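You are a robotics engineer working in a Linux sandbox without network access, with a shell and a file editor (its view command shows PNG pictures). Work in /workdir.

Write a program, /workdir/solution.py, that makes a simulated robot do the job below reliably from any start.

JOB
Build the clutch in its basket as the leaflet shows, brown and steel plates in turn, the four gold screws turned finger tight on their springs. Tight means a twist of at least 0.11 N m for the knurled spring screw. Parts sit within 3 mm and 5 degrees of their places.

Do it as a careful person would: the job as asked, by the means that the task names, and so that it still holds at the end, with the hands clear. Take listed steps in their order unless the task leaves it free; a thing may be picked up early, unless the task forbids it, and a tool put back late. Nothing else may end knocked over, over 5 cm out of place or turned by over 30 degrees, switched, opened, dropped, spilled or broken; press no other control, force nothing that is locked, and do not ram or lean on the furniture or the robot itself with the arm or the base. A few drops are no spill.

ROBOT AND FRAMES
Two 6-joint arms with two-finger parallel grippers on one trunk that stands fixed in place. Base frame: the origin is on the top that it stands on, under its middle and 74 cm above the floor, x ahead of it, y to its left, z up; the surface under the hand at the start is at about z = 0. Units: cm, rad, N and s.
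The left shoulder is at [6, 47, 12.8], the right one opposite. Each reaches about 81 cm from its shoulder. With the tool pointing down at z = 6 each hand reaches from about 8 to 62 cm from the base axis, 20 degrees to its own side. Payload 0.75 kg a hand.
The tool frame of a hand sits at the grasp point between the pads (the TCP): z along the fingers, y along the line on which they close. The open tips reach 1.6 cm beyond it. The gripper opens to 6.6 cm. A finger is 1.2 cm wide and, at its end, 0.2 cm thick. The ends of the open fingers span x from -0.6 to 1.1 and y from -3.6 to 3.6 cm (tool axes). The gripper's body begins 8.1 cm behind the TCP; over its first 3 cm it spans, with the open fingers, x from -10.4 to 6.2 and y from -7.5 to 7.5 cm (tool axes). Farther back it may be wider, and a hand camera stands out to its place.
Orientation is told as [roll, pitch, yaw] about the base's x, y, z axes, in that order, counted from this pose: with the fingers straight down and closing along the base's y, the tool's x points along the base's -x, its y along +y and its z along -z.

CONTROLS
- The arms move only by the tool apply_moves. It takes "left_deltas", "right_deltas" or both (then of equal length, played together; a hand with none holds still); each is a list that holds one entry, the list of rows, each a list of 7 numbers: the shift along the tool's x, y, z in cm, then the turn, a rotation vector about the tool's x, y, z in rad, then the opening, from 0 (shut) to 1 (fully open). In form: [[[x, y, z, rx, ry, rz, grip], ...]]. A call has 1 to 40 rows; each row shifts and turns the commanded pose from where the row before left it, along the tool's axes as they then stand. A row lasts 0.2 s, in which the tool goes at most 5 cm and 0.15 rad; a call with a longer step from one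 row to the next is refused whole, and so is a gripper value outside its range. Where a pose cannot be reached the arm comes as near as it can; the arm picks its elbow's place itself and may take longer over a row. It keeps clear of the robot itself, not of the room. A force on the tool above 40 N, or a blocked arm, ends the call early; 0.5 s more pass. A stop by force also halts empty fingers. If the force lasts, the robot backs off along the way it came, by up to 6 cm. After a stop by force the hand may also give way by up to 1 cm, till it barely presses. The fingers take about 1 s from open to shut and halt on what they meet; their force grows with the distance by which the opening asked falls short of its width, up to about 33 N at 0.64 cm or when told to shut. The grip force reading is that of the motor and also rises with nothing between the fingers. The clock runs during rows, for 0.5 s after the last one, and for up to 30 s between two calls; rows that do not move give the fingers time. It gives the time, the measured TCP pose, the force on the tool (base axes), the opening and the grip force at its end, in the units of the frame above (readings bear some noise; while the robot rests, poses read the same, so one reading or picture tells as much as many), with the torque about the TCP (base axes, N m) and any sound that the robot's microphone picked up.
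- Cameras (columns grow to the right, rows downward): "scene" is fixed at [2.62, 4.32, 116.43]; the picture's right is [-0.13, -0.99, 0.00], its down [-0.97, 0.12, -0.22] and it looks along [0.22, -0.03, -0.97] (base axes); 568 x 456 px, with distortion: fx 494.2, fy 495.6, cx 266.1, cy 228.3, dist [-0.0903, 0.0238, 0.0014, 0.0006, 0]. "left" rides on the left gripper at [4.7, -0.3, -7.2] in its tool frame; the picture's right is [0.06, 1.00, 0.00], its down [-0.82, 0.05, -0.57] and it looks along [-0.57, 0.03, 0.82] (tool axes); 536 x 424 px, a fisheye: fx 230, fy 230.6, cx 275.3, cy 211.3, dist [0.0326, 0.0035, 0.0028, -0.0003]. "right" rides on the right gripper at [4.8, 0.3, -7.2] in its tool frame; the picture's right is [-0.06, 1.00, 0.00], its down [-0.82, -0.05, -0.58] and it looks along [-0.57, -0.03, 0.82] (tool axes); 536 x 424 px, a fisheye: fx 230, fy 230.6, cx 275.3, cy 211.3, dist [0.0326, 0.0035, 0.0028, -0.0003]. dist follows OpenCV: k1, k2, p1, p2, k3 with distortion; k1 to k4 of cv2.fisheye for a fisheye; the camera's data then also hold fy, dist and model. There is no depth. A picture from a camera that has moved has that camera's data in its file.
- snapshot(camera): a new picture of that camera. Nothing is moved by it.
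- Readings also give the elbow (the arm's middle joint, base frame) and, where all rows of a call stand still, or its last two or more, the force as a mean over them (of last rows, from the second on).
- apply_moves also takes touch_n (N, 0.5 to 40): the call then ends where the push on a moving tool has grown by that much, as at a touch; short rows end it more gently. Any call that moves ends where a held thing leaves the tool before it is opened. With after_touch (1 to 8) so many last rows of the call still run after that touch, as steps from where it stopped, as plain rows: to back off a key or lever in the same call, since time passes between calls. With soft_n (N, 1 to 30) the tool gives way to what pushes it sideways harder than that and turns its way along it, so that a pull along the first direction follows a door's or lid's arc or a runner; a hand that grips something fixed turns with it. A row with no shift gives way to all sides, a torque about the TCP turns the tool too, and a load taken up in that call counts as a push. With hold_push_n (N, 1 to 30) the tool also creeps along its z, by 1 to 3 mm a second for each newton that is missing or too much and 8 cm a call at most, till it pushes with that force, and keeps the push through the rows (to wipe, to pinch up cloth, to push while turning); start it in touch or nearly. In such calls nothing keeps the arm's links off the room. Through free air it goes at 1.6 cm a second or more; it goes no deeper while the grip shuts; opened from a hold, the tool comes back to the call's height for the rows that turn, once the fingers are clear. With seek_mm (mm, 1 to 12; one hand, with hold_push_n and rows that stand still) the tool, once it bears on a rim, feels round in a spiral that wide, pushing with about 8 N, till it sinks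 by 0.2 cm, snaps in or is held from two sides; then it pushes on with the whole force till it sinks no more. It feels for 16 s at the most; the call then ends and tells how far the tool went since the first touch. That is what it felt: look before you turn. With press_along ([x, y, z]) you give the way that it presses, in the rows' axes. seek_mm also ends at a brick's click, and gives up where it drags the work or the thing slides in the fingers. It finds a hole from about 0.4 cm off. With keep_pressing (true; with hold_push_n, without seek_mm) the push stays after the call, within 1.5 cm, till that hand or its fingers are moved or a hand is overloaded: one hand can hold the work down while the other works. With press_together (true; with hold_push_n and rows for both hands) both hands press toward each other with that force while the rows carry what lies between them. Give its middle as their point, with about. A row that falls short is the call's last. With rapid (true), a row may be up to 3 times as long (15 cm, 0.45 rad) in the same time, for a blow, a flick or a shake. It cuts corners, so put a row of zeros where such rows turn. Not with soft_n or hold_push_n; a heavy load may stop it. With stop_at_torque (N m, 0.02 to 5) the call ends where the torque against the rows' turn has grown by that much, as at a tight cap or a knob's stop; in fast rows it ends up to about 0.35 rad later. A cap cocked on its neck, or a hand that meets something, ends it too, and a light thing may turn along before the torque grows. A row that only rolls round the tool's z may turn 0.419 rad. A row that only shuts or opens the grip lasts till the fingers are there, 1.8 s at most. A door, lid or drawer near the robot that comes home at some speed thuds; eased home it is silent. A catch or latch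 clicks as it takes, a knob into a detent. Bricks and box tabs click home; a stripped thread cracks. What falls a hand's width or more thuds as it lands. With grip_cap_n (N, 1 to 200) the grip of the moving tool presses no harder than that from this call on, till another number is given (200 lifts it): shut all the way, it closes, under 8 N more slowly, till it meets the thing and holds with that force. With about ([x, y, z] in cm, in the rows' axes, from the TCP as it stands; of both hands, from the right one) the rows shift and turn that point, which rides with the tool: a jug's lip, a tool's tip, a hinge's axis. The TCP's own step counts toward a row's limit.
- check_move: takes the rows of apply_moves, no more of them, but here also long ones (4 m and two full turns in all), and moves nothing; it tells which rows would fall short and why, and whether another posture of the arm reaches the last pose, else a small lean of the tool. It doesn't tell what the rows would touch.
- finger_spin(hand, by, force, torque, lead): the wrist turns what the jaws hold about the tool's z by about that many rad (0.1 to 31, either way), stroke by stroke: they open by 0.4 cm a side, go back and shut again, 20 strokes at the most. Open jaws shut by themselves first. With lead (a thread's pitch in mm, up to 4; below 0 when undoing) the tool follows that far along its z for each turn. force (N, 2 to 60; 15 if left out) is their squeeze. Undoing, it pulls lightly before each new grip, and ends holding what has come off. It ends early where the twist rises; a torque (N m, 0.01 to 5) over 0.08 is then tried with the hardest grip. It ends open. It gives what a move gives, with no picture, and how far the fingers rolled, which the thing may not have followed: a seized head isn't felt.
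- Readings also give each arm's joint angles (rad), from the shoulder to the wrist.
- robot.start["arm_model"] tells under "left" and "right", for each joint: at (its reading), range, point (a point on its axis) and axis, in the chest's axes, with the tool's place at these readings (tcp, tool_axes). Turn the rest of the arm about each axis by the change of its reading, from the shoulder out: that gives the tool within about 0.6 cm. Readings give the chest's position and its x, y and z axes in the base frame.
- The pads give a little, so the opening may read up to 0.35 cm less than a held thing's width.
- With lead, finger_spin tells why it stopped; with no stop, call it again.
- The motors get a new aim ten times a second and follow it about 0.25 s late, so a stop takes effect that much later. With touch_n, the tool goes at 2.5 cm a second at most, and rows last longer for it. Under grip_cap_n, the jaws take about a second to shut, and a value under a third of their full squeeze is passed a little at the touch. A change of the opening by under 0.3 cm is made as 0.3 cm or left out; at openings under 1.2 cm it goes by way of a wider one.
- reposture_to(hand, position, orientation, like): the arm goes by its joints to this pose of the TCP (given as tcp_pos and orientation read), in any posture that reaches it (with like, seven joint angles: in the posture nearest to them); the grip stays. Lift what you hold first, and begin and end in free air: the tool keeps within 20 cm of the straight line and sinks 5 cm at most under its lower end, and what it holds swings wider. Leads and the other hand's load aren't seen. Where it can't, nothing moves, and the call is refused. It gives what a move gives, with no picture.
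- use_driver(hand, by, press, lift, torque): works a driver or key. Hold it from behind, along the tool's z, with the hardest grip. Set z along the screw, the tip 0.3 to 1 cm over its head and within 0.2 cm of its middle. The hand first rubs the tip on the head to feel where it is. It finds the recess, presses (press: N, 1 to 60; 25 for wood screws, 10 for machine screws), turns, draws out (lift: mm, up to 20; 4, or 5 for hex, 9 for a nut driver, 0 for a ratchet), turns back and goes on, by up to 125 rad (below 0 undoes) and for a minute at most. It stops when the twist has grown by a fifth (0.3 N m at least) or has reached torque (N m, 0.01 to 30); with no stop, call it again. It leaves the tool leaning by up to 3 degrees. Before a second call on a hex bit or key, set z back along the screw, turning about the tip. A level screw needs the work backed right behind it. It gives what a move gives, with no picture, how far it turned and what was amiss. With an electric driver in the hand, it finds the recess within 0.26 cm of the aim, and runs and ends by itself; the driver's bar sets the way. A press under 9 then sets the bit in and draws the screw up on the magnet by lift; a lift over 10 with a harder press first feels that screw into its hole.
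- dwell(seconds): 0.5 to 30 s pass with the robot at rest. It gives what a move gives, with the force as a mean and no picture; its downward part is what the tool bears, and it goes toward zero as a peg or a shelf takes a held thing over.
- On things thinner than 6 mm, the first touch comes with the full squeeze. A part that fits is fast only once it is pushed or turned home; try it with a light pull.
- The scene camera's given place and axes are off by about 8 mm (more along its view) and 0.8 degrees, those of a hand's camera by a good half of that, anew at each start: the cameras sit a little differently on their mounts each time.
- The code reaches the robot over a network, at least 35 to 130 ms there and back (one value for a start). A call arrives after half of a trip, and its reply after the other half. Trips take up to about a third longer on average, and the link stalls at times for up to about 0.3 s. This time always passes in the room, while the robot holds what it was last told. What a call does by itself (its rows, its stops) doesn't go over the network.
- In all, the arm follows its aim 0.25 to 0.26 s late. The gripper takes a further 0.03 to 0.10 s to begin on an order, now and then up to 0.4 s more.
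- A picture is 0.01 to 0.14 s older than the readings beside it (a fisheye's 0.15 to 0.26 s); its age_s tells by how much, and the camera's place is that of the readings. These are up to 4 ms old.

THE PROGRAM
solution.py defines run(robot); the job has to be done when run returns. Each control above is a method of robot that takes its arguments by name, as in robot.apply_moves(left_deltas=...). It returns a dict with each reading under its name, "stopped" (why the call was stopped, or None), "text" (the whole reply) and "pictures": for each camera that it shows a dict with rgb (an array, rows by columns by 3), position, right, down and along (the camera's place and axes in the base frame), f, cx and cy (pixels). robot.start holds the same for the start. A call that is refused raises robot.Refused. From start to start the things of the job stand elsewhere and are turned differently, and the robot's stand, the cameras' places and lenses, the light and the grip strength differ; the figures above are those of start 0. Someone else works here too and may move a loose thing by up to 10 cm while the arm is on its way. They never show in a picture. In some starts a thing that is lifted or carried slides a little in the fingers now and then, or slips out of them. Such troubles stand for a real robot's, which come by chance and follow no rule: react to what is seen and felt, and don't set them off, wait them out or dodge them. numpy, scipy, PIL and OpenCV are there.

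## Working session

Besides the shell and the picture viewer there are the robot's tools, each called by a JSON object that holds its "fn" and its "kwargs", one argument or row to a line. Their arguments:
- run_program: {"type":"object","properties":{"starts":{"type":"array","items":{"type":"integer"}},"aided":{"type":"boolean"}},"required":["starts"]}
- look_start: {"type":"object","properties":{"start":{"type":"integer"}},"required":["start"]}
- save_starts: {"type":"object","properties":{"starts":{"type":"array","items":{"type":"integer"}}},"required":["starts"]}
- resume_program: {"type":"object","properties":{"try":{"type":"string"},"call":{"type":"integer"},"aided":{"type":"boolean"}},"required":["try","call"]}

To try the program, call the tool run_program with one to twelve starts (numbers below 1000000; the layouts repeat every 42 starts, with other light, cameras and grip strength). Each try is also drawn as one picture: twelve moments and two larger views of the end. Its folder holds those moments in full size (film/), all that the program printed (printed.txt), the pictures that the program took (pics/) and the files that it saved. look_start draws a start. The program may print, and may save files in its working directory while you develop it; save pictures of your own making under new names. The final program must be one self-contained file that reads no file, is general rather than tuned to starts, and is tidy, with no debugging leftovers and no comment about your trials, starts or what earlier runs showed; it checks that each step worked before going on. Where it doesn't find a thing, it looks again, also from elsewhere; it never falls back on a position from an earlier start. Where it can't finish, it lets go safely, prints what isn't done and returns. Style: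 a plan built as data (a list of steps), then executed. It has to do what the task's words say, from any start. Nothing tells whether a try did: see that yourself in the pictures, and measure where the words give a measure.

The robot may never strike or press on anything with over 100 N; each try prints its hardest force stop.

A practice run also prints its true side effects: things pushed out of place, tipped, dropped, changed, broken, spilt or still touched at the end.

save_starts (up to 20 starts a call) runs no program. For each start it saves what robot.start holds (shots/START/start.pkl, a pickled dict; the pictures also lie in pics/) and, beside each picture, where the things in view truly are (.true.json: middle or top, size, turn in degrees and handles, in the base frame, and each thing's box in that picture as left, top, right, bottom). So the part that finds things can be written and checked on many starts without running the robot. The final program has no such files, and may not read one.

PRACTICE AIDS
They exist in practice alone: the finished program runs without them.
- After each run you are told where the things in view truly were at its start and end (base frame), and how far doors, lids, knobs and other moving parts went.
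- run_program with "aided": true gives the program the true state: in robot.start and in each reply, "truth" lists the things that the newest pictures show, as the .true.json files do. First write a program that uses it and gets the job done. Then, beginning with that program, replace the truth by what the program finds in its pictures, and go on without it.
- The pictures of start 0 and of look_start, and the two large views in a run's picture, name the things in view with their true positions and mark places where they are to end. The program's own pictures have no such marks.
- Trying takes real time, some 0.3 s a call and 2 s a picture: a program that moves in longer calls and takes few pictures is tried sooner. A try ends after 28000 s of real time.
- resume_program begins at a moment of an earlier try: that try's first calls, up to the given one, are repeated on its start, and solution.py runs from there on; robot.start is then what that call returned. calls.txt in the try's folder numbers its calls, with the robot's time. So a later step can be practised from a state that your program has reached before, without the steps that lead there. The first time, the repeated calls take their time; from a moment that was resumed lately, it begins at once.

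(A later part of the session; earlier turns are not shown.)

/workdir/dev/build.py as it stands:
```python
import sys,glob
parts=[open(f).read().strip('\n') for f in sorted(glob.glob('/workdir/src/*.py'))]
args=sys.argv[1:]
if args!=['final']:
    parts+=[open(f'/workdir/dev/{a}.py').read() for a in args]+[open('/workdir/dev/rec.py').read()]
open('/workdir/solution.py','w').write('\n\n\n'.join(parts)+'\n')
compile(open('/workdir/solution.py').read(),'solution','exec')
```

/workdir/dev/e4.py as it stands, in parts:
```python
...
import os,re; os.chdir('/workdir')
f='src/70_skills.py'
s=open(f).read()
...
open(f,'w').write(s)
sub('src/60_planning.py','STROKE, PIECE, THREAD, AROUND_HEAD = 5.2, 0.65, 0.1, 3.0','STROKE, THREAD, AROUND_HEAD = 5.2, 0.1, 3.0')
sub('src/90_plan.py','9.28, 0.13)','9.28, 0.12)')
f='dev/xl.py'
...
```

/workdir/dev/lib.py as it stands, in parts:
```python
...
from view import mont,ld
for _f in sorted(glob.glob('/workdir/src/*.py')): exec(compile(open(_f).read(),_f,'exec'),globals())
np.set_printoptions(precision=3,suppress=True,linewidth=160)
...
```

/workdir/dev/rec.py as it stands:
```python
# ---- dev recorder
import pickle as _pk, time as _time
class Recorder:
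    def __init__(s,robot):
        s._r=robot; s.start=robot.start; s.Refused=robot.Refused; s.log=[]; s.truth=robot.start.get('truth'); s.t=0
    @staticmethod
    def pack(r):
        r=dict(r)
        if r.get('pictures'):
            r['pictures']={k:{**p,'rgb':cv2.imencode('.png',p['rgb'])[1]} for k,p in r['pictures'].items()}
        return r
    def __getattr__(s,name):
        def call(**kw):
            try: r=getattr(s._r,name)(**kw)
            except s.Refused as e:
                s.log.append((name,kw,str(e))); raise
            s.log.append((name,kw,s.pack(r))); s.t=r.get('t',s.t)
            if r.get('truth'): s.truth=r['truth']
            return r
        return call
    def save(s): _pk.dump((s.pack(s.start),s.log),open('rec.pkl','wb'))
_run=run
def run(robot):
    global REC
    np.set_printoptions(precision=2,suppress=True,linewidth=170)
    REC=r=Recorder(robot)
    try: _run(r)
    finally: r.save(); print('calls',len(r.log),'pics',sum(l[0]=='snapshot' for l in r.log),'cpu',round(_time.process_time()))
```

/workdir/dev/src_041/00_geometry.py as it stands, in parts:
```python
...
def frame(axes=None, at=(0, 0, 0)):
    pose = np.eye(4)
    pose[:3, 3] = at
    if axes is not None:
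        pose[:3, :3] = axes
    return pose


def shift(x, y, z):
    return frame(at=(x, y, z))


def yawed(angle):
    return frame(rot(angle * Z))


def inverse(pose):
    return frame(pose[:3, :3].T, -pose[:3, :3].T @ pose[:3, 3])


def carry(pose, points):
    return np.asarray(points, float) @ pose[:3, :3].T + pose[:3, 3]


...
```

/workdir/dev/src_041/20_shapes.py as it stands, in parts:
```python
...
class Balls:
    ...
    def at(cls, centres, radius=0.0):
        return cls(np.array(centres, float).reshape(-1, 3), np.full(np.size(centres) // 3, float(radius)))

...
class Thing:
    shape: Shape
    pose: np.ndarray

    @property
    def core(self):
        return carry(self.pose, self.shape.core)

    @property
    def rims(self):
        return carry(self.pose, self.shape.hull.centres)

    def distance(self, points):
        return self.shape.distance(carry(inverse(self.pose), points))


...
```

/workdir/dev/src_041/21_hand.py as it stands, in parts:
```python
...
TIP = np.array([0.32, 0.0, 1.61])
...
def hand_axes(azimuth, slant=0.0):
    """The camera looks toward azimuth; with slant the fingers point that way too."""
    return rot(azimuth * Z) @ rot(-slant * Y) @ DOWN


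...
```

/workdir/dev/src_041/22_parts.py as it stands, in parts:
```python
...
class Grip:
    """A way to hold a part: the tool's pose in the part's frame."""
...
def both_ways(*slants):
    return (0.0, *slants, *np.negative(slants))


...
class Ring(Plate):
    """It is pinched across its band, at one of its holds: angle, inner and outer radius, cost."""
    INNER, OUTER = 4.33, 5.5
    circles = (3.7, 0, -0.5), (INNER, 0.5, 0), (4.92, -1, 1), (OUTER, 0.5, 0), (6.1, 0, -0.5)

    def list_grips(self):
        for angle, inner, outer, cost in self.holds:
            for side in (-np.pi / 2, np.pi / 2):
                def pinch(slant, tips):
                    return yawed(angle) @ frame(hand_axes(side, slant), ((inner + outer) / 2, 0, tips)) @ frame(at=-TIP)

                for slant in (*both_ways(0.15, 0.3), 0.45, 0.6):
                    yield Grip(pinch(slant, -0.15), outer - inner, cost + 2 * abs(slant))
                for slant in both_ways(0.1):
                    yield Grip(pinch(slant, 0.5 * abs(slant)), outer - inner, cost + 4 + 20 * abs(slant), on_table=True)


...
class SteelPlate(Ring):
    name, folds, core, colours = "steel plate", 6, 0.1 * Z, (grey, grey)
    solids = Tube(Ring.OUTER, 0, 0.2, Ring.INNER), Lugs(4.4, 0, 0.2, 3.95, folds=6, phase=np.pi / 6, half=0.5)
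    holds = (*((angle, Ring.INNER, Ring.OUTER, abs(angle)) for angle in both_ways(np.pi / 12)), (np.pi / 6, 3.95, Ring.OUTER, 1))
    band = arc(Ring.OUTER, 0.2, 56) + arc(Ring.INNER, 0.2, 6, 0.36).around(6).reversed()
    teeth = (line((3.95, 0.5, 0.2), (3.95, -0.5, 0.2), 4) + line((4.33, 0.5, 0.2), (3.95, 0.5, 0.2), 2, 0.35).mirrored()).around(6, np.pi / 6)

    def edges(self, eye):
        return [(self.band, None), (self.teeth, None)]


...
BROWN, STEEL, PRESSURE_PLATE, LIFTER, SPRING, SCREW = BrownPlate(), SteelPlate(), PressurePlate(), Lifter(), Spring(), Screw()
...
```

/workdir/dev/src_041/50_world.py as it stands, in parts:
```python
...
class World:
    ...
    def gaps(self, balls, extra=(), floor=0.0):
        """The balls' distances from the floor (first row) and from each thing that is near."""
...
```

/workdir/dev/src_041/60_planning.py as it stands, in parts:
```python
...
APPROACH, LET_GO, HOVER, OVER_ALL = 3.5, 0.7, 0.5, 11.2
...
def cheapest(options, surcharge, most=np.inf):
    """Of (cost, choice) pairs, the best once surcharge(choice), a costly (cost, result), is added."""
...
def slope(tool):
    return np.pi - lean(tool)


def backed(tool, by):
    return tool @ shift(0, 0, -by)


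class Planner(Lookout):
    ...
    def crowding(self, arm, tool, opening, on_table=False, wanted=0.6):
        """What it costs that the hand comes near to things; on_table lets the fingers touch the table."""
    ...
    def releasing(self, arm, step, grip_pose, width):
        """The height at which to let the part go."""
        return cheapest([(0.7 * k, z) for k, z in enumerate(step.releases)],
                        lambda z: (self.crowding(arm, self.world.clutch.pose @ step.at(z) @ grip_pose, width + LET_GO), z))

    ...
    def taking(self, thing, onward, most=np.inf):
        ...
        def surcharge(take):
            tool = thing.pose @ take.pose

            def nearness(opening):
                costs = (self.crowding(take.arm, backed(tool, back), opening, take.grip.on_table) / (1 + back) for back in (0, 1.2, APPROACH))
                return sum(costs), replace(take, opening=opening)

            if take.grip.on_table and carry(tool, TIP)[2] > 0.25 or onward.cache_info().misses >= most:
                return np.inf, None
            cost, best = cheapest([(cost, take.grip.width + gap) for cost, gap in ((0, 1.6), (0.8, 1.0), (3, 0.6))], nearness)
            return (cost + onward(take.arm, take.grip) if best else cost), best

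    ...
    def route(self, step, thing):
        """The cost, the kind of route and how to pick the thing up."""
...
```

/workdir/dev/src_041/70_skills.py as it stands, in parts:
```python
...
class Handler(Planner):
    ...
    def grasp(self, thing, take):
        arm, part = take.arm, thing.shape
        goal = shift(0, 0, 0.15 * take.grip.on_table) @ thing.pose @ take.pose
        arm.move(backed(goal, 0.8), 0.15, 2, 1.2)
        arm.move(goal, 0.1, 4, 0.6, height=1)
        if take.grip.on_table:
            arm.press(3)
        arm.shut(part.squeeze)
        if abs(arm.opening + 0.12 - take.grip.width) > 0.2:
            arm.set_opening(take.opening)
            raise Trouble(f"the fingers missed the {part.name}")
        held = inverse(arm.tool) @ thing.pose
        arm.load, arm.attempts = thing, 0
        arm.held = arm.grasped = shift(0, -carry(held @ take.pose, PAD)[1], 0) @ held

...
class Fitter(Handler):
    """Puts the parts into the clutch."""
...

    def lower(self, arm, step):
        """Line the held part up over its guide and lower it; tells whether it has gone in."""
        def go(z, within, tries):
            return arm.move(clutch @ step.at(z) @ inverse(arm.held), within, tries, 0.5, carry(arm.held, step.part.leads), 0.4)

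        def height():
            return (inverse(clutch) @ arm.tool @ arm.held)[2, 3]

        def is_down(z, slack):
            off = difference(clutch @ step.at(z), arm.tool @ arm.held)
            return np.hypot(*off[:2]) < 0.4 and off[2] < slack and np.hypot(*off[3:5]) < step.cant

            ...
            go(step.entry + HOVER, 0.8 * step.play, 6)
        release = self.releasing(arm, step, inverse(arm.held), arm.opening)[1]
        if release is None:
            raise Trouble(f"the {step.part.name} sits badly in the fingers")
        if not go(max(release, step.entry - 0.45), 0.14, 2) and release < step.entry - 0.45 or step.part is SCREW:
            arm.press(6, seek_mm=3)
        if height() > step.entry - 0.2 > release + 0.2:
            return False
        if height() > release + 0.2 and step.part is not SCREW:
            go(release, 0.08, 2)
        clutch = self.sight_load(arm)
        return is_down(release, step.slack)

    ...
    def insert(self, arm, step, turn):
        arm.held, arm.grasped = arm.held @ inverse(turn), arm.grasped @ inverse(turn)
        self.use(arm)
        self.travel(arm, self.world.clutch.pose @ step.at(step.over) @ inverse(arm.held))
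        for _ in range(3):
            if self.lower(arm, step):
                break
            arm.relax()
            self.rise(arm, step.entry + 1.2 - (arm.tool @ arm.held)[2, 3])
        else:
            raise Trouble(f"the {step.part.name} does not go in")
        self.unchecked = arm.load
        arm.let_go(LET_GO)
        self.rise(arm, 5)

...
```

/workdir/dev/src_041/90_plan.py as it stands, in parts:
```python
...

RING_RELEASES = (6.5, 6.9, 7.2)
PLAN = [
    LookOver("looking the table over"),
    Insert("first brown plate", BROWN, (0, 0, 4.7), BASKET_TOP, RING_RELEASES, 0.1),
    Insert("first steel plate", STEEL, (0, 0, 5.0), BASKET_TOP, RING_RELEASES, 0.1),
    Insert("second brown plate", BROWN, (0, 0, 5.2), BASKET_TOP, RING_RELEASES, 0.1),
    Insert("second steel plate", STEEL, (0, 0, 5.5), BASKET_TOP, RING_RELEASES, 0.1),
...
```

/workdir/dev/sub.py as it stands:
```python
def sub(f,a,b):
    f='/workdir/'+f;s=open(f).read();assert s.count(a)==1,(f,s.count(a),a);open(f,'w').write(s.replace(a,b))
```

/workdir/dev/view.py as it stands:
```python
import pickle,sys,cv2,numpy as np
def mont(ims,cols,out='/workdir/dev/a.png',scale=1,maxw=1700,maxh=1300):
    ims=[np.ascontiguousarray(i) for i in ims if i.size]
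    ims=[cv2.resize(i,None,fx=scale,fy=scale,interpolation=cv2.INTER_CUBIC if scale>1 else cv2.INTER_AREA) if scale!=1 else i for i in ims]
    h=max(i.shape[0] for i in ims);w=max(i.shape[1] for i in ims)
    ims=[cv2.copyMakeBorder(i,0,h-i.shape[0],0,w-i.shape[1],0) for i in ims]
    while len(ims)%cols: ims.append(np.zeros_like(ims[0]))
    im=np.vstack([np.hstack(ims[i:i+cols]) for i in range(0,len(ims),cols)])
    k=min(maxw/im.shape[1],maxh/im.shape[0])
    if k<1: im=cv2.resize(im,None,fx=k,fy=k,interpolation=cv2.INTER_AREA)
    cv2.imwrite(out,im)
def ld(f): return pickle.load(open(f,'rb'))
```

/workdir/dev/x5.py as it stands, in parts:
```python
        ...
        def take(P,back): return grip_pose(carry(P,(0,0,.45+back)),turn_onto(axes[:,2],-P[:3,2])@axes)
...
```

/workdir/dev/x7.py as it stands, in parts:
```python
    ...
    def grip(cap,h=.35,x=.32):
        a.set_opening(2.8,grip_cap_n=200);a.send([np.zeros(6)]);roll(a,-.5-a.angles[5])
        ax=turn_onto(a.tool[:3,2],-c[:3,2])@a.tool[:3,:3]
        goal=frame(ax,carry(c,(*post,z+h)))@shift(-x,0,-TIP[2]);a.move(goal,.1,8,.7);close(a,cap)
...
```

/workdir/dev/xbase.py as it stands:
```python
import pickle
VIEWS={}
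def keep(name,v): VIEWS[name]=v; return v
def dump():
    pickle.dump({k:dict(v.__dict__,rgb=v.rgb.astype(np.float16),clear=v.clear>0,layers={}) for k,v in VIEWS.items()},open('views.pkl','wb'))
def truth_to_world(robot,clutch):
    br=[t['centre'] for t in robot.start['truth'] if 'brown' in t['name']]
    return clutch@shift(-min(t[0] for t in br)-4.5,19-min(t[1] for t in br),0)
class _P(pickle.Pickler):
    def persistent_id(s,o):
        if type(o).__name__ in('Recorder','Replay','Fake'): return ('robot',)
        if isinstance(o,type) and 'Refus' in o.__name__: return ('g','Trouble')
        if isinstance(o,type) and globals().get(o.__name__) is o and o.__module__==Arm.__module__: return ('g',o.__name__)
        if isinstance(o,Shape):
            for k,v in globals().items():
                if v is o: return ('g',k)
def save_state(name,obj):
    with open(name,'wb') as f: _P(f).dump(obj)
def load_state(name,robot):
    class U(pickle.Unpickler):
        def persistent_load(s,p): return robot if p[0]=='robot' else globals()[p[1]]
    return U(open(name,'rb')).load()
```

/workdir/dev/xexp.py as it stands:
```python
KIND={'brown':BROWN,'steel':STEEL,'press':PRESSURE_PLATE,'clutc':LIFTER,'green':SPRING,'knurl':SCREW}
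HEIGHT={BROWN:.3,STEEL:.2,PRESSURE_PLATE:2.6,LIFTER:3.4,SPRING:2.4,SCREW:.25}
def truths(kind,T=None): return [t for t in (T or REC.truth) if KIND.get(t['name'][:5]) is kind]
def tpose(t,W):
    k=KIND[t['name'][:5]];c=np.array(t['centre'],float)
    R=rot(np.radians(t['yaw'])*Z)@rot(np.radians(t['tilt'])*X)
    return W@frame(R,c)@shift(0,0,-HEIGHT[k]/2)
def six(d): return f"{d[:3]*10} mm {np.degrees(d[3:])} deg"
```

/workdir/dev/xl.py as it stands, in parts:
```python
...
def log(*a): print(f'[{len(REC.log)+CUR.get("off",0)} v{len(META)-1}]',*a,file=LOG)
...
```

```bash
cd /workdir/dev; cat > e.py <<'EOF'
from sub import sub
sub('src/90_plan.py','RING_RELEASES = (6.5, 6.9, 7.2)','RING_RELEASES = (6.5, 6.9, 7.0, 7.1, 7.2)')
sub('src/60_planning.py','''        """The height at which to let the part go."""
        return cheapest([(0.7 * k, z)''','''        """The height at which to let the part go; the farther it falls, the likelier it is to catch."""
        return cheapest([(0.7 * k ** 1.5, z)''')
sub('src/60_planning.py','''            tool = thing.pose @ take.pose

            def nearness(opening):
                costs = (self.crowding(take.arm, backed(tool, back), opening, take.grip.on_table) / (1 + back) for back in (0, 1.2, APPROACH))
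                return sum(costs), replace(take, opening=opening)

            if take.grip.on_table and carry(tool, TIP)[2] > 0.25 or onward.cache_info().misses >= most:
                return np.inf, None
            cost, best = cheapest([(cost, take.grip.width + gap) for cost, gap in ((0, 1.6), (0.8, 1.0), (3, 0.6))], nearness)
''','''            arm, grip, tool = take.arm, take.grip, take.tool(thing)

            def nearness(opening):
                tips = Balls.at(carry(tool, TIP + np.outer((-0.5, 0.5), (opening + 0.2) * Y)) - 0.35 * Z)
                if grip.on_table and self.world.gaps(tips).min() > 0:
                    return np.inf, None
                cost = sum(self.crowding(arm, backed(tool, back), opening, grip.on_table) / (1 + back) for back in (0, 1.2, APPROACH))
                shuts = cost < np.inf and all(self.crowding(arm, tool, part_way, grip.on_table) < np.inf for part_way in np.arange(opening, grip.width, -0.5)[1:])
                return cost if shuts else np.inf, replace(take, opening=opening)

            if onward.cache_info().misses >= most:
                return np.inf, None
            cost, best = cheapest([(cost, grip.width + gap) for cost, gap in ((0, 1.6), (0.8, 1.0), (3, 0.6))], nearness)
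''')
sub('src/60_planning.py','''            return (cost + onward(take.arm, take.grip) if best else cost), best''','''            return (cost + onward(arm, grip) if best else cost), best''')
sub('src/60_planning.py','''    pose: np.ndarray
    opening: float

''','''    pose: np.ndarray
    opening: float

    def tool(self, thing):
        """Where the hand goes; fingers that are to slide on what the thing lies on feel their way down from just above it."""
        return shift(0, 0, 0.15 * self.grip.on_table) @ thing.pose @ self.pose

''')
sub('src/70_skills.py','''        arm, part = take.arm, thing.shape
        goal = shift(0, 0, 0.15 * take.grip.on_table) @ thing.pose @ take.pose
''','''        arm, part, goal = take.arm, thing.shape, take.tool(thing)
''')
sub('src/70_skills.py','''    def lower(self, arm, step):''','''    def lower(self, arm, step, leeway):''')
sub('src/70_skills.py','''        if height() > release + 0.2 and step.part is not SCREW:''','''        if height() > release + 0.15 and step.part is not SCREW:''')
sub('src/70_skills.py','''        return is_down(release, step.slack)''','''        return is_down(release, step.slack + leeway)''')
sub('src/70_skills.py','''        for _ in range(3):
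            if self.lower(arm, step):''','''        for leeway in (0, 0.06, 0.12):
            if self.lower(arm, step, leeway):''')
EOF
python e.py; sed -n 1,124p ../src/00_geometry.py | grep -n "def \|class " ; grep -n "class Balls" -A32 ../src/20_shapes.py; grep -n "class Lugs" -A22 ../src/20_shapes.py
```

```text
22:class Trouble(Exception):
26:class Stopped(Trouble):
32:def rot(vector):
36:def rotvec(matrix):
44:def cross(a, b):
48:def frame(axes=None, at=(0, 0, 0)):
56:def shift(x, y, z):
60:def yawed(angle):
64:def inverse(pose):
68:def carry(pose, points):
72:def nudge(six):
76:def difference(a, b):
82:def blend(a, b, share):
86:def unit(vectors):
90:def lattice(xs, ys, zs):
94:def squared_up(matrix):
99:def heading(pose):
103:def lean(pose):
108:def apart(a, b):
113:def wrapped(angle, period=2 * np.pi):
117:def turn_onto(a, b):
96:class Balls:
97-    centres: np.ndarray
98-    radii: np.ndarray
99-
100-    def __add__(self, other):
101-        return Balls(np.vstack([self.centres, other.centres]), np.r_[self.radii, other.radii])
102-
103-    @classmethod
104-    def at(cls, centres, radius=0.0):
105-        return cls(np.array(centres, float).reshape(-1, 3), np.full(np.size(centres) // 3, float(radius)))
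106-
107-    @property
108-    def size(self):
109-        return np.max(np.linalg.norm(self.centres, axis=1) + self.radii)
110-
111-    def moved(self, pose):
112-        return Balls(carry(pose, self.centres), self.radii)
113-
114-    def distance(self, points):
115-        return (cdist(points.reshape(-1, 3), self.centres) - self.radii).min(1).reshape(points.shape[:-1])
116-
117-
118-class Shape:
119-    """A body made of solids, with the edges by which a picture shows its pose."""
120-    solids = ()
121-
122-    def __init__(self, *solids):
123-        self.solids = solids or self.solids
124-        self.size = max(solid.size for solid in self.solids)
125-
126-    def distance(self, points):
127-        return np.minimum.reduce([solid.distance(points) for solid in self.solids])
128-
61:class Lugs(Tube):
62-    """Pieces of a tube, set evenly round its axis; half is half the width of one."""
63-    folds: int = 1
64-    phase: float = 0.0
65-    half: float = 0.5
66-
67-    def distance(self, points):
68-        angle = wrapped(np.arctan2(points[..., 1], points[..., 0]) - self.phase, 2 * np.pi / self.folds)
69-        return np.maximum(super().distance(points), np.hypot(points[..., 0], points[..., 1]) * np.abs(angle) - self.half)
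70-
71-
72-@dataclass
73-class Block:
74-    centre: tuple
75-    half: tuple
76-
77-    @property
78-    def size(self):
79-        return np.linalg.norm(np.abs(self.centre) + self.half)
80-
81-    @property
82-    def high(self):
83-        return self.centre[2] + self.half[2]
```

```bash
cd /workdir/dev; cat > e.py <<'EOF'
from sub import sub
sub('src/60_planning.py','- 0.35 * Z)\n                if grip.on_table','- 0.4 * Z)\n                if grip.on_table')
sub('src/22_parts.py','''    """It is pinched across its band, at one of its holds: angle, inner and outer radius, cost."""
    INNER, OUTER = 4.33, 5.5
''','''    """It is pinched across its band, at one of its holds: angle, inner and outer radius, cost. Odd holds serve where it lies flat."""
    INNER, OUTER = 4.33, 5.5
    odd_holds = ()
''')
sub('src/22_parts.py','''        for angle, inner, outer, cost in self.holds:
            for side in (-np.pi / 2, np.pi / 2):
                def pinch(slant, tips):
                    return yawed(angle) @ frame(hand_axes(side, slant), ((inner + outer) / 2, 0, tips)) @ frame(at=-TIP)

                for slant in (*both_ways(0.15, 0.3), 0.45, 0.6):
                    yield Grip(pinch(slant, -0.15), outer - inner, cost + 2 * abs(slant))
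                for slant in both_ways(0.1):
                    yield Grip(pinch(slant, 0.5 * abs(slant)), outer - inner, cost + 4 + 20 * abs(slant), on_table=True)
''','''        deep = [(slant, -0.15, 2 * abs(slant), False) for slant in (*both_ways(0.15, 0.3), 0.45, 0.6)]
        flush = [(slant, 0.5 * abs(slant), 4 + 20 * abs(slant), True) for slant in both_ways(0.1)]
        pinches = (*product(self.holds, deep + flush), *product(self.odd_holds, flush))
        for ((angle, inner, outer, cost), (slant, tips, more, on_table)), side in product(pinches, (-np.pi / 2, np.pi / 2)):
            pose = yawed(angle) @ frame(hand_axes(side, slant), ((inner + outer) / 2, 0, tips)) @ frame(at=-TIP)
            yield Grip(pose, outer - inner, cost + more, on_table=on_table)
''')
sub('src/22_parts.py','''(np.pi / 6, 3.95, Ring.OUTER, 1))
''','''(np.pi / 6, 3.95, Ring.OUTER, 1))
    odd_holds = [(angle, Ring.INNER, Ring.OUTER, 2) for angle in both_ways(*np.radians([2.5, 5, 7.5, 10, 12.5]))[1:]]
''')
EOF
python e.py
cat > t39.py <<'EOF'
from lib import *
# steel plate level on the hub, turned
for f in sorted(glob.glob('/workdir/runs/04[03]*/state04*')):
    B=load_state(f,None);B.setbacks=1;B.world.forbidden=B.world.forbidden[:1];st=PLAN[4]
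    th=[t for t in B.world.loose if t.shape is STEEL][0]
    for deg,off in ((7,0),(-6,.1),(14,-.1),(29,0)):
        th.pose=B.world.clutch.pose@shift(off,0,6.3)@yawed(np.radians(deg));t0=time.time()
        c,kind,take=B.route(st,th)
        s=''
        if take:
            p=carry(inverse(B.world.clutch.pose)@th.pose@take.pose,TIP)
            s='%s open %.2f table %s at %.1f deg z %.2f slope %.2f'%(take.arm.side,take.opening-take.grip.width,take.grip.on_table,np.degrees(np.arctan2(p[1],p[0])),p[2],slope(th.pose@take.pose))
        print(f.split('/')[3],deg,round(c,1),kind and kind.__name__,s,'%.0fs'%(time.time()-t0))
EOF
timeout 550 python t39.py
```

```text
040_start174571 7 11.4 direct right open 1.00 table True at 179.5 deg z 6.30 slope 0.00 13s
040_start174571 -6 11.9 direct right open 1.00 table True at -1.0 deg z 6.30 slope 0.00 13s
040_start174571 14 10.3 direct right open 1.00 table True at 90.2 deg z 6.30 slope 0.00 12s
040_start174571 29 9.2 direct right open 1.00 table True at -91.0 deg z 6.30 slope 0.00 11s
040_start45 7 11.7 direct left open 1.00 table True at 179.5 deg z 6.30 slope 0.00 15s
040_start45 -6 12.1 direct left open 1.00 table True at 1.5 deg z 6.30 slope 0.00 14s
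040_start45 14 9.9 direct left open 1.00 table True at 179.0 deg z 6.30 slope 0.00 14s
040_start45 29 9.0 direct left open 1.00 table True at -91.0 deg z 6.30 slope 0.00 12s
040_start60 7 12.1 direct right open 1.00 table True at -0.5 deg z 6.30 slope 0.00 14s
040_start60 -6 12.1 direct right open 1.00 table True at 1.5 deg z 6.30 slope 0.00 14s
040_start60 14 10.5 direct right open 1.00 table True at 90.2 deg z 6.30 slope 0.00 14s
040_start60 29 9.5 direct right open 1.00 table True at 89.0 deg z 6.30 slope 0.00 13s
040_start61 7 12.1 direct right open 1.00 table True at 179.5 deg z 6.30 slope 0.00 13s
040_start61 -6 11.5 direct right open 1.00 table True at -1.0 deg z 6.30 slope 0.00 13s
040_start61 14 10.0 direct right open 1.00 table True at 179.0 deg z 6.30 slope 0.00 12s
040_start61 29 8.6 direct right open 1.00 table True at -91.0 deg z 6.30 slope 0.00 9s
040_start70 7 12.0 direct left open 1.00 table True at -0.5 deg z 6.30 slope 0.00 17s
040_start70 -6 11.9 direct left open 1.00 table True at 1.5 deg z 6.30 slope 0.00 16s
040_start70 14 10.2 direct left open 1.00 table True at 90.2 deg z 6.30 slope 0.00 17s
040_start70 29 8.3 direct left open 1.00 table True at -91.0 deg z 6.30 slope 0.00 11s
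040_start81 7 12.0 direct left open 1.00 table True at 179.5 deg z 6.30 slope 0.00 17s
040_start81 -6 11.6 direct left open 1.00 table True at -1.0 deg z 6.30 slope 0.00 16s
040_start81 14 10.3 direct left open 1.00 table True at 179.0 deg z 6.30 slope 0.00 16s
040_start81 29 10.7 direct right open 1.60 table True at -91.0 deg z 6.35 slope 0.10 15s
043_start308488 7 11.6 direct right open 1.00 table True at 179.5 deg z 6.30 slope 0.00 17s
043_start308488 -6 12.5 direct left open 1.00 table True at -1.0 deg z 6.30 slope 0.00 17s
043_start308488 14 10.2 direct left open 1.00 table True at 90.2 deg z 6.30 slope 0.00 16s
043_start308488 29 9.1 direct left open 1.00 table True at 89.0 deg z 6.30 slope 0.00 14s
043_start68310 7 11.8 direct right open 1.00 table True at 179.5 deg z 6.30 slope 0.00 16s
043_start68310 -6 12.0 direct right open 1.00 table True at -1.0 deg z 6.30 slope 0.00 16s
043_start68310 14 10.5 direct right open 1.00 table True at 90.2 deg z 6.30 slope 0.00 15s
043_start68310 29 9.1 direct right open 1.00 table True at 89.0 deg z 6.30 slope 0.00 14s
```

```bash
cd /workdir/dev; sed -i "s#glob.glob('/workdir/src/\*.py')#glob.glob(__import__('os').environ.get('SRC','/workdir/src')+'/*.py')#" lib.py; R="040_start45 040_start60 040_start70 043_start308488"; (timeout 560 python t32.py new $R > /tmp/new.txt 2>&1 &) ; SRC=/workdir/dev/src_041 timeout 560 python t32.py new $R > /tmp/old.txt 2>&1; sleep 15; wc -l /tmp/new.txt /tmp/old.txt; diff <(sed 's/ [0-9]*s$//' /tmp/old.txt) <(sed 's/ [0-9]*s$//' /tmp/new.txt) | grep '^[<>]' | sort -k2,4 -s | cut -c1-150
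```

```text
   0 /tmp/new.txt
  60 /tmp/old.txt
  60 total
< 308488 first brown pl 0.9 direct left pick bend 1.84 slope 0.00 | place 0.9 bend 1.14 over 1.04 slope 0.00
< 308488 first steel pl 2.8 direct right pick bend 2.13 slope 0.00 | place 1.7 bend 1.22 over 1.12 slope 0.00
< 308488 lifter 0.7 direct left pick bend 1.22 slope 0.12 | place 0.7 bend 1.11 over 0.96 slope 0.12
< 308488 pressure plate 0.3 direct left pick bend 1.92 slope 0.12 | place 0.3 bend 1.04 over 0.97 slope 0.12
< 308488 screw 1 8.9 hand_to_hand left pick bend 0.80 slope 0.12 | place 0.4 bend 0.79 over 0.69 slope 0.12
< 308488 screw 2 10.2 hand_to_hand right pick bend 2.36 slope 0.26 | place 0.0 bend 1.06 over 0.99 slope 0.00
< 308488 screw 3 8.6 hand_to_hand right pick bend 2.56 slope 0.00 | place 0.0 bend 1.00 over 0.93 slope 0.12
< 308488 screw 4 8.4 hand_to_hand right pick bend 1.37 slope 0.00 | place 0.2 bend 0.84 over 0.75 slope 0.12
< 308488 second brown p 0.9 direct left pick bend 1.29 slope 0.00 | place 0.9 bend 1.14 over 1.04 slope 0.00
< 308488 second steel p 3.0 direct right pick bend 2.51 slope 0.17 | place 1.6 bend 1.10 over 0.99 slope 0.00
< 308488 spring 1 0.4 direct right pick bend 2.16 slope 0.12 | place 0.3 bend 0.79 over 0.70 slope 0.12
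< 308488 spring 2 0.1 direct left pick bend 1.61 slope 0.12 | place 0.0 bend 1.24 over 1.18 slope 0.12
< 308488 spring 3 0.1 direct right pick bend 1.55 slope 0.12 | place 0.0 bend 1.21 over 1.15 slope 0.12
< 308488 spring 4 0.2 direct right pick bend 2.10 slope 0.12 | place 0.1 bend 1.02 over 0.95 slope 0.12
< 308488 third brown pl 0.9 direct left pick bend 2.30 slope 0.01 | place 0.9 bend 1.14 over 1.04 slope 0.00
< 45 first brown pl 0.9 direct left pick bend 2.27 slope 0.01 | place 0.9 bend 1.73 over 1.65 slope 0.00
< 45 first steel pl 2.8 direct left pick bend 1.02 slope 0.01 | place 1.7 bend 1.80 over 1.72 slope 0.00
< 45 lifter 0.7 direct left pick bend 0.96 slope 0.12 | place 0.7 bend 1.70 over 1.58 slope 0.12
< 45 pressure plate 0.3 direct left pick bend 1.56 slope 0.13 | place 0.3 bend 1.65 over 1.60 slope 0.12
< 45 screw 1 12.5 hand_to_hand right pick bend 0.97 slope 0.61 | place 0.0 bend 1.57 over 1.52 slope 0.00
< 45 screw 2 8.2 hand_to_hand right pick bend 1.31 slope 0.00 | place 0.0 bend 1.66 over 1.61 slope 0.00
< 45 screw 3 8.3 hand_to_hand right pick bend 1.21 slope 0.19 | place 0.0 bend 1.50 over 1.45 slope 0.00
< 45 screw 4 8.2 hand_to_hand right pick bend 2.39 slope 0.00 | place 0.0 bend 1.41 over 1.36 slope 0.00
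< 45 second brown p 0.9 direct left pick bend 1.80 slope 0.00 | place 0.9 bend 1.73 over 1.65 slope 0.00
< 45 second steel p 4.8 direct right pick bend 2.01 slope 0.30 | place 2.4 bend 0.99 over 0.87 slope 0.30
< 45 spring 1 0.2 direct left pick bend 1.85 slope 0.12 | place 0.1 bend 1.66 over 1.61 slope 0.12
< 45 spring 2 0.1 direct left pick bend 1.50 slope 0.12 | place 0.0 bend 1.78 over 1.73 slope 0.12
< 45 spring 3 0.8 direct right pick bend 2.40 slope 0.30 | place 0.2 bend 0.98 over 0.91 slope 0.30
< 45 spring 4 1.4 direct right pick bend 2.21 slope 0.30 | place 1.0 bend 0.85 over 0.77 slope 0.30
< 45 third brown pl 1.4 direct left pick bend 2.61 slope 0.00 | place 0.9 bend 1.73 over 1.65 slope 0.00
< 60 first brown pl 1.0 direct right pick bend 1.10 slope 0.00 | place 0.9 bend 1.49 over 1.40 slope 0.00
< 60 first steel pl 1.8 direct right pick bend 2.31 slope 0.15 | place 1.7 bend 1.50 over 1.41 slope 0.00
< 60 lifter 0.7 direct right pick bend 2.07 slope 0.12 | place 0.7 bend 1.71 over 1.59 slope 0.12
< 60 pressure plate 2.7 direct left pick bend 1.96 slope 0.44 | place 1.6 bend 0.99 over 0.93 slope 0.45
< 60 screw 1 0.5 direct right pick bend 1.67 slope 0.22 | place 0.0 bend 1.55 over 1.50 slope 0.12
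< 60 screw 2 0.8 direct right pick bend 2.28 slope 0.51 | place 0.0 bend 1.63 over 1.58 slope 0.12
< 60 screw 3 10.0 hand_to_hand right pick bend 2.47 slope 0.16 | place 0.4 bend 0.95 over 0.89 slope 0.45
< 60 screw 4 9.9 hand_to_hand right pick bend 2.52 slope 0.31 | place 0.6 bend 0.82 over 0.74 slope 0.45
< 60 second brown p 2.0 direct left pick bend 1.60 slope 0.15 | place 1.6 bend 0.84 over 0.69 slope 0.15
< 60 second steel p 2.9 direct right pick bend 2.53 slope 0.01 | place 1.7 bend 1.50 over 1.41 slope 0.00
< 60 spring 1 0.1 direct right pick bend 1.62 slope 0.12 | place 0.0 bend 1.55 over 1.50 slope 0.12
< 60 spring 2 0.1 direct right pick bend 1.66 slope 0.12 | place 0.1 bend 1.61 over 1.56 slope 0.12
< 60 spring 3 0.1 direct right pick bend 1.44 slope 0.12 | place 0.0 bend 1.78 over 1.74 slope 0.12
< 60 spring 4 0.2 direct right pick bend 2.40 slope 0.12 | place 0.1 bend 1.67 over 1.62 slope 0.12
< 60 third brown pl 2.1 direct left pick bend 2.50 slope 0.14 | place 1.6 bend 0.84 over 0.69 slope 0.15
< 70 first brown pl 0.9 direct left pick bend 2.27 slope 0.00 | place 0.9 bend 1.02 over 0.90 slope 0.00
< 70 first steel pl 2.3 direct right pick bend 2.03 slope 0.15 | place 2.0 bend 0.99 over 0.86 slope 0.15
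< 70 lifter 1.5 direct left pick bend 0.98 slope 0.12 | place 0.9 bend 1.03 over 0.85 slope 0.12
< 70 pressure plate 0.3 direct left pick bend 1.78 slope 0.11 | place 0.3 bend 1.28 over 1.23 slope 0.12
< 70 screw 1 9.9 hand_to_hand left pick bend 1.07 slope 0.30 | place 0.4 bend 1.06 over 1.00 slope 0.45
< 70 screw 2 8.3 hand_to_hand right pick bend 1.53 slope 0.19 | place 0.0 bend 1.30 over 1.25 slope 0.00
< 70 screw 3 0.8 direct right pick bend 2.40 slope 0.51 | place 0.1 bend 0.88 over 0.80 slope 0.12
< 70 screw 4 8.2 hand_to_hand right pick bend 1.67 slope 0.00 | place 0.0 bend 0.94 over 0.87 slope 0.00
< 70 second brown p 0.9 direct left pick bend 1.44 slope 0.00 | place 0.9 bend 1.39 over 1.30 slope 0.00
< 70 second steel p 2.8 direct right pick bend 2.37 slope 0.01 | place 1.8 bend 0.92 over 0.78 slope 0.00
< 70 spring 1 0.8 direct left pick bend 0.78 slope 0.30 | place 0.3 bend 1.42 over 1.38 slope 0.30
< 70 spring 2 0.9 direct right pick bend 1.88 slope 0.30 | place 0.6 bend 0.79 over 0.70 slope 0.30
< 70 spring 3 0.1 direct right pick bend 2.07 slope 0.12 | place 0.1 bend 0.88 over 0.81 slope 0.12
< 70 spring 4 0.8 direct right pick bend 2.37 slope 0.30 | place 0.3 bend 0.91 over 0.83 slope 0.30
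< 70 third brown pl 0.9 direct left pick bend 2.38 slope 0.00 | place 0.9 bend 1.39 over 1.30 slope 0.00
```

```bash
sleep 20; wc -l /tmp/new.txt; pgrep -af t32; diff <(sed 's/ [0-9]*s$//' /tmp/old.txt) <(sed 's/ [0-9]*s$//' /tmp/new.txt) | grep '^[<>]' | sort -k2,4 -s | cut -c1-150 | head -30; for f in old new; do awk '{s+=$NF+0} END {print s}' /tmp/$f.txt; done
```

```text
60 /tmp/new.txt
< 45 second steel p 4.8 direct right pick bend 2.01 slope 0.30 | place 2.4 bend 0.99 over 0.87 slope 0.30
> 45 second steel p 4.9 direct right pick bend 2.49 slope 0.16 | place 3.4 bend 0.79 over 0.62 slope 0.15
< 70 first steel pl 2.3 direct right pick bend 2.03 slope 0.15 | place 2.0 bend 0.99 over 0.86 slope 0.15
> 70 first steel pl 2.5 direct right pick bend 1.83 slope 0.15 | place 2.0 bend 0.99 over 0.86 slope 0.15
81
102
```

```bash
cd /workdir/dev; cat > xturn.py <<'EOF'
# ---- dev: steel plates let go turned over the hub
TURNS={2:2,4:1}
_ins=Fitter.insert
_dice=np.random.default_rng(int(os.getcwd().split('start')[-1].split('/')[0].split('_')[0]))
def _turned(s,arm,step,turn):
    k=PLAN.index(step)
    if TURNS.get(k,0)<=0: return _ins(s,arm,step,turn)
    TURNS[k]-=1
    a=np.radians(_dice.choice([-1,1])*_dice.uniform(7,16));log('TURNED by %.0f'%np.degrees(a))
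    bad=replace(step,releases=(6.9,7.0,7.1,7.2));bad.at=lambda z:shift(0,0,z)@yawed(a)
    _ins(s,arm,bad,turn);s.setbacks=0;s.failures.clear()
Fitter.insert=_turned
EOF
cd /workdir; python dev/build.py xbase xexp xl xturn
```

```text
(no output)
```

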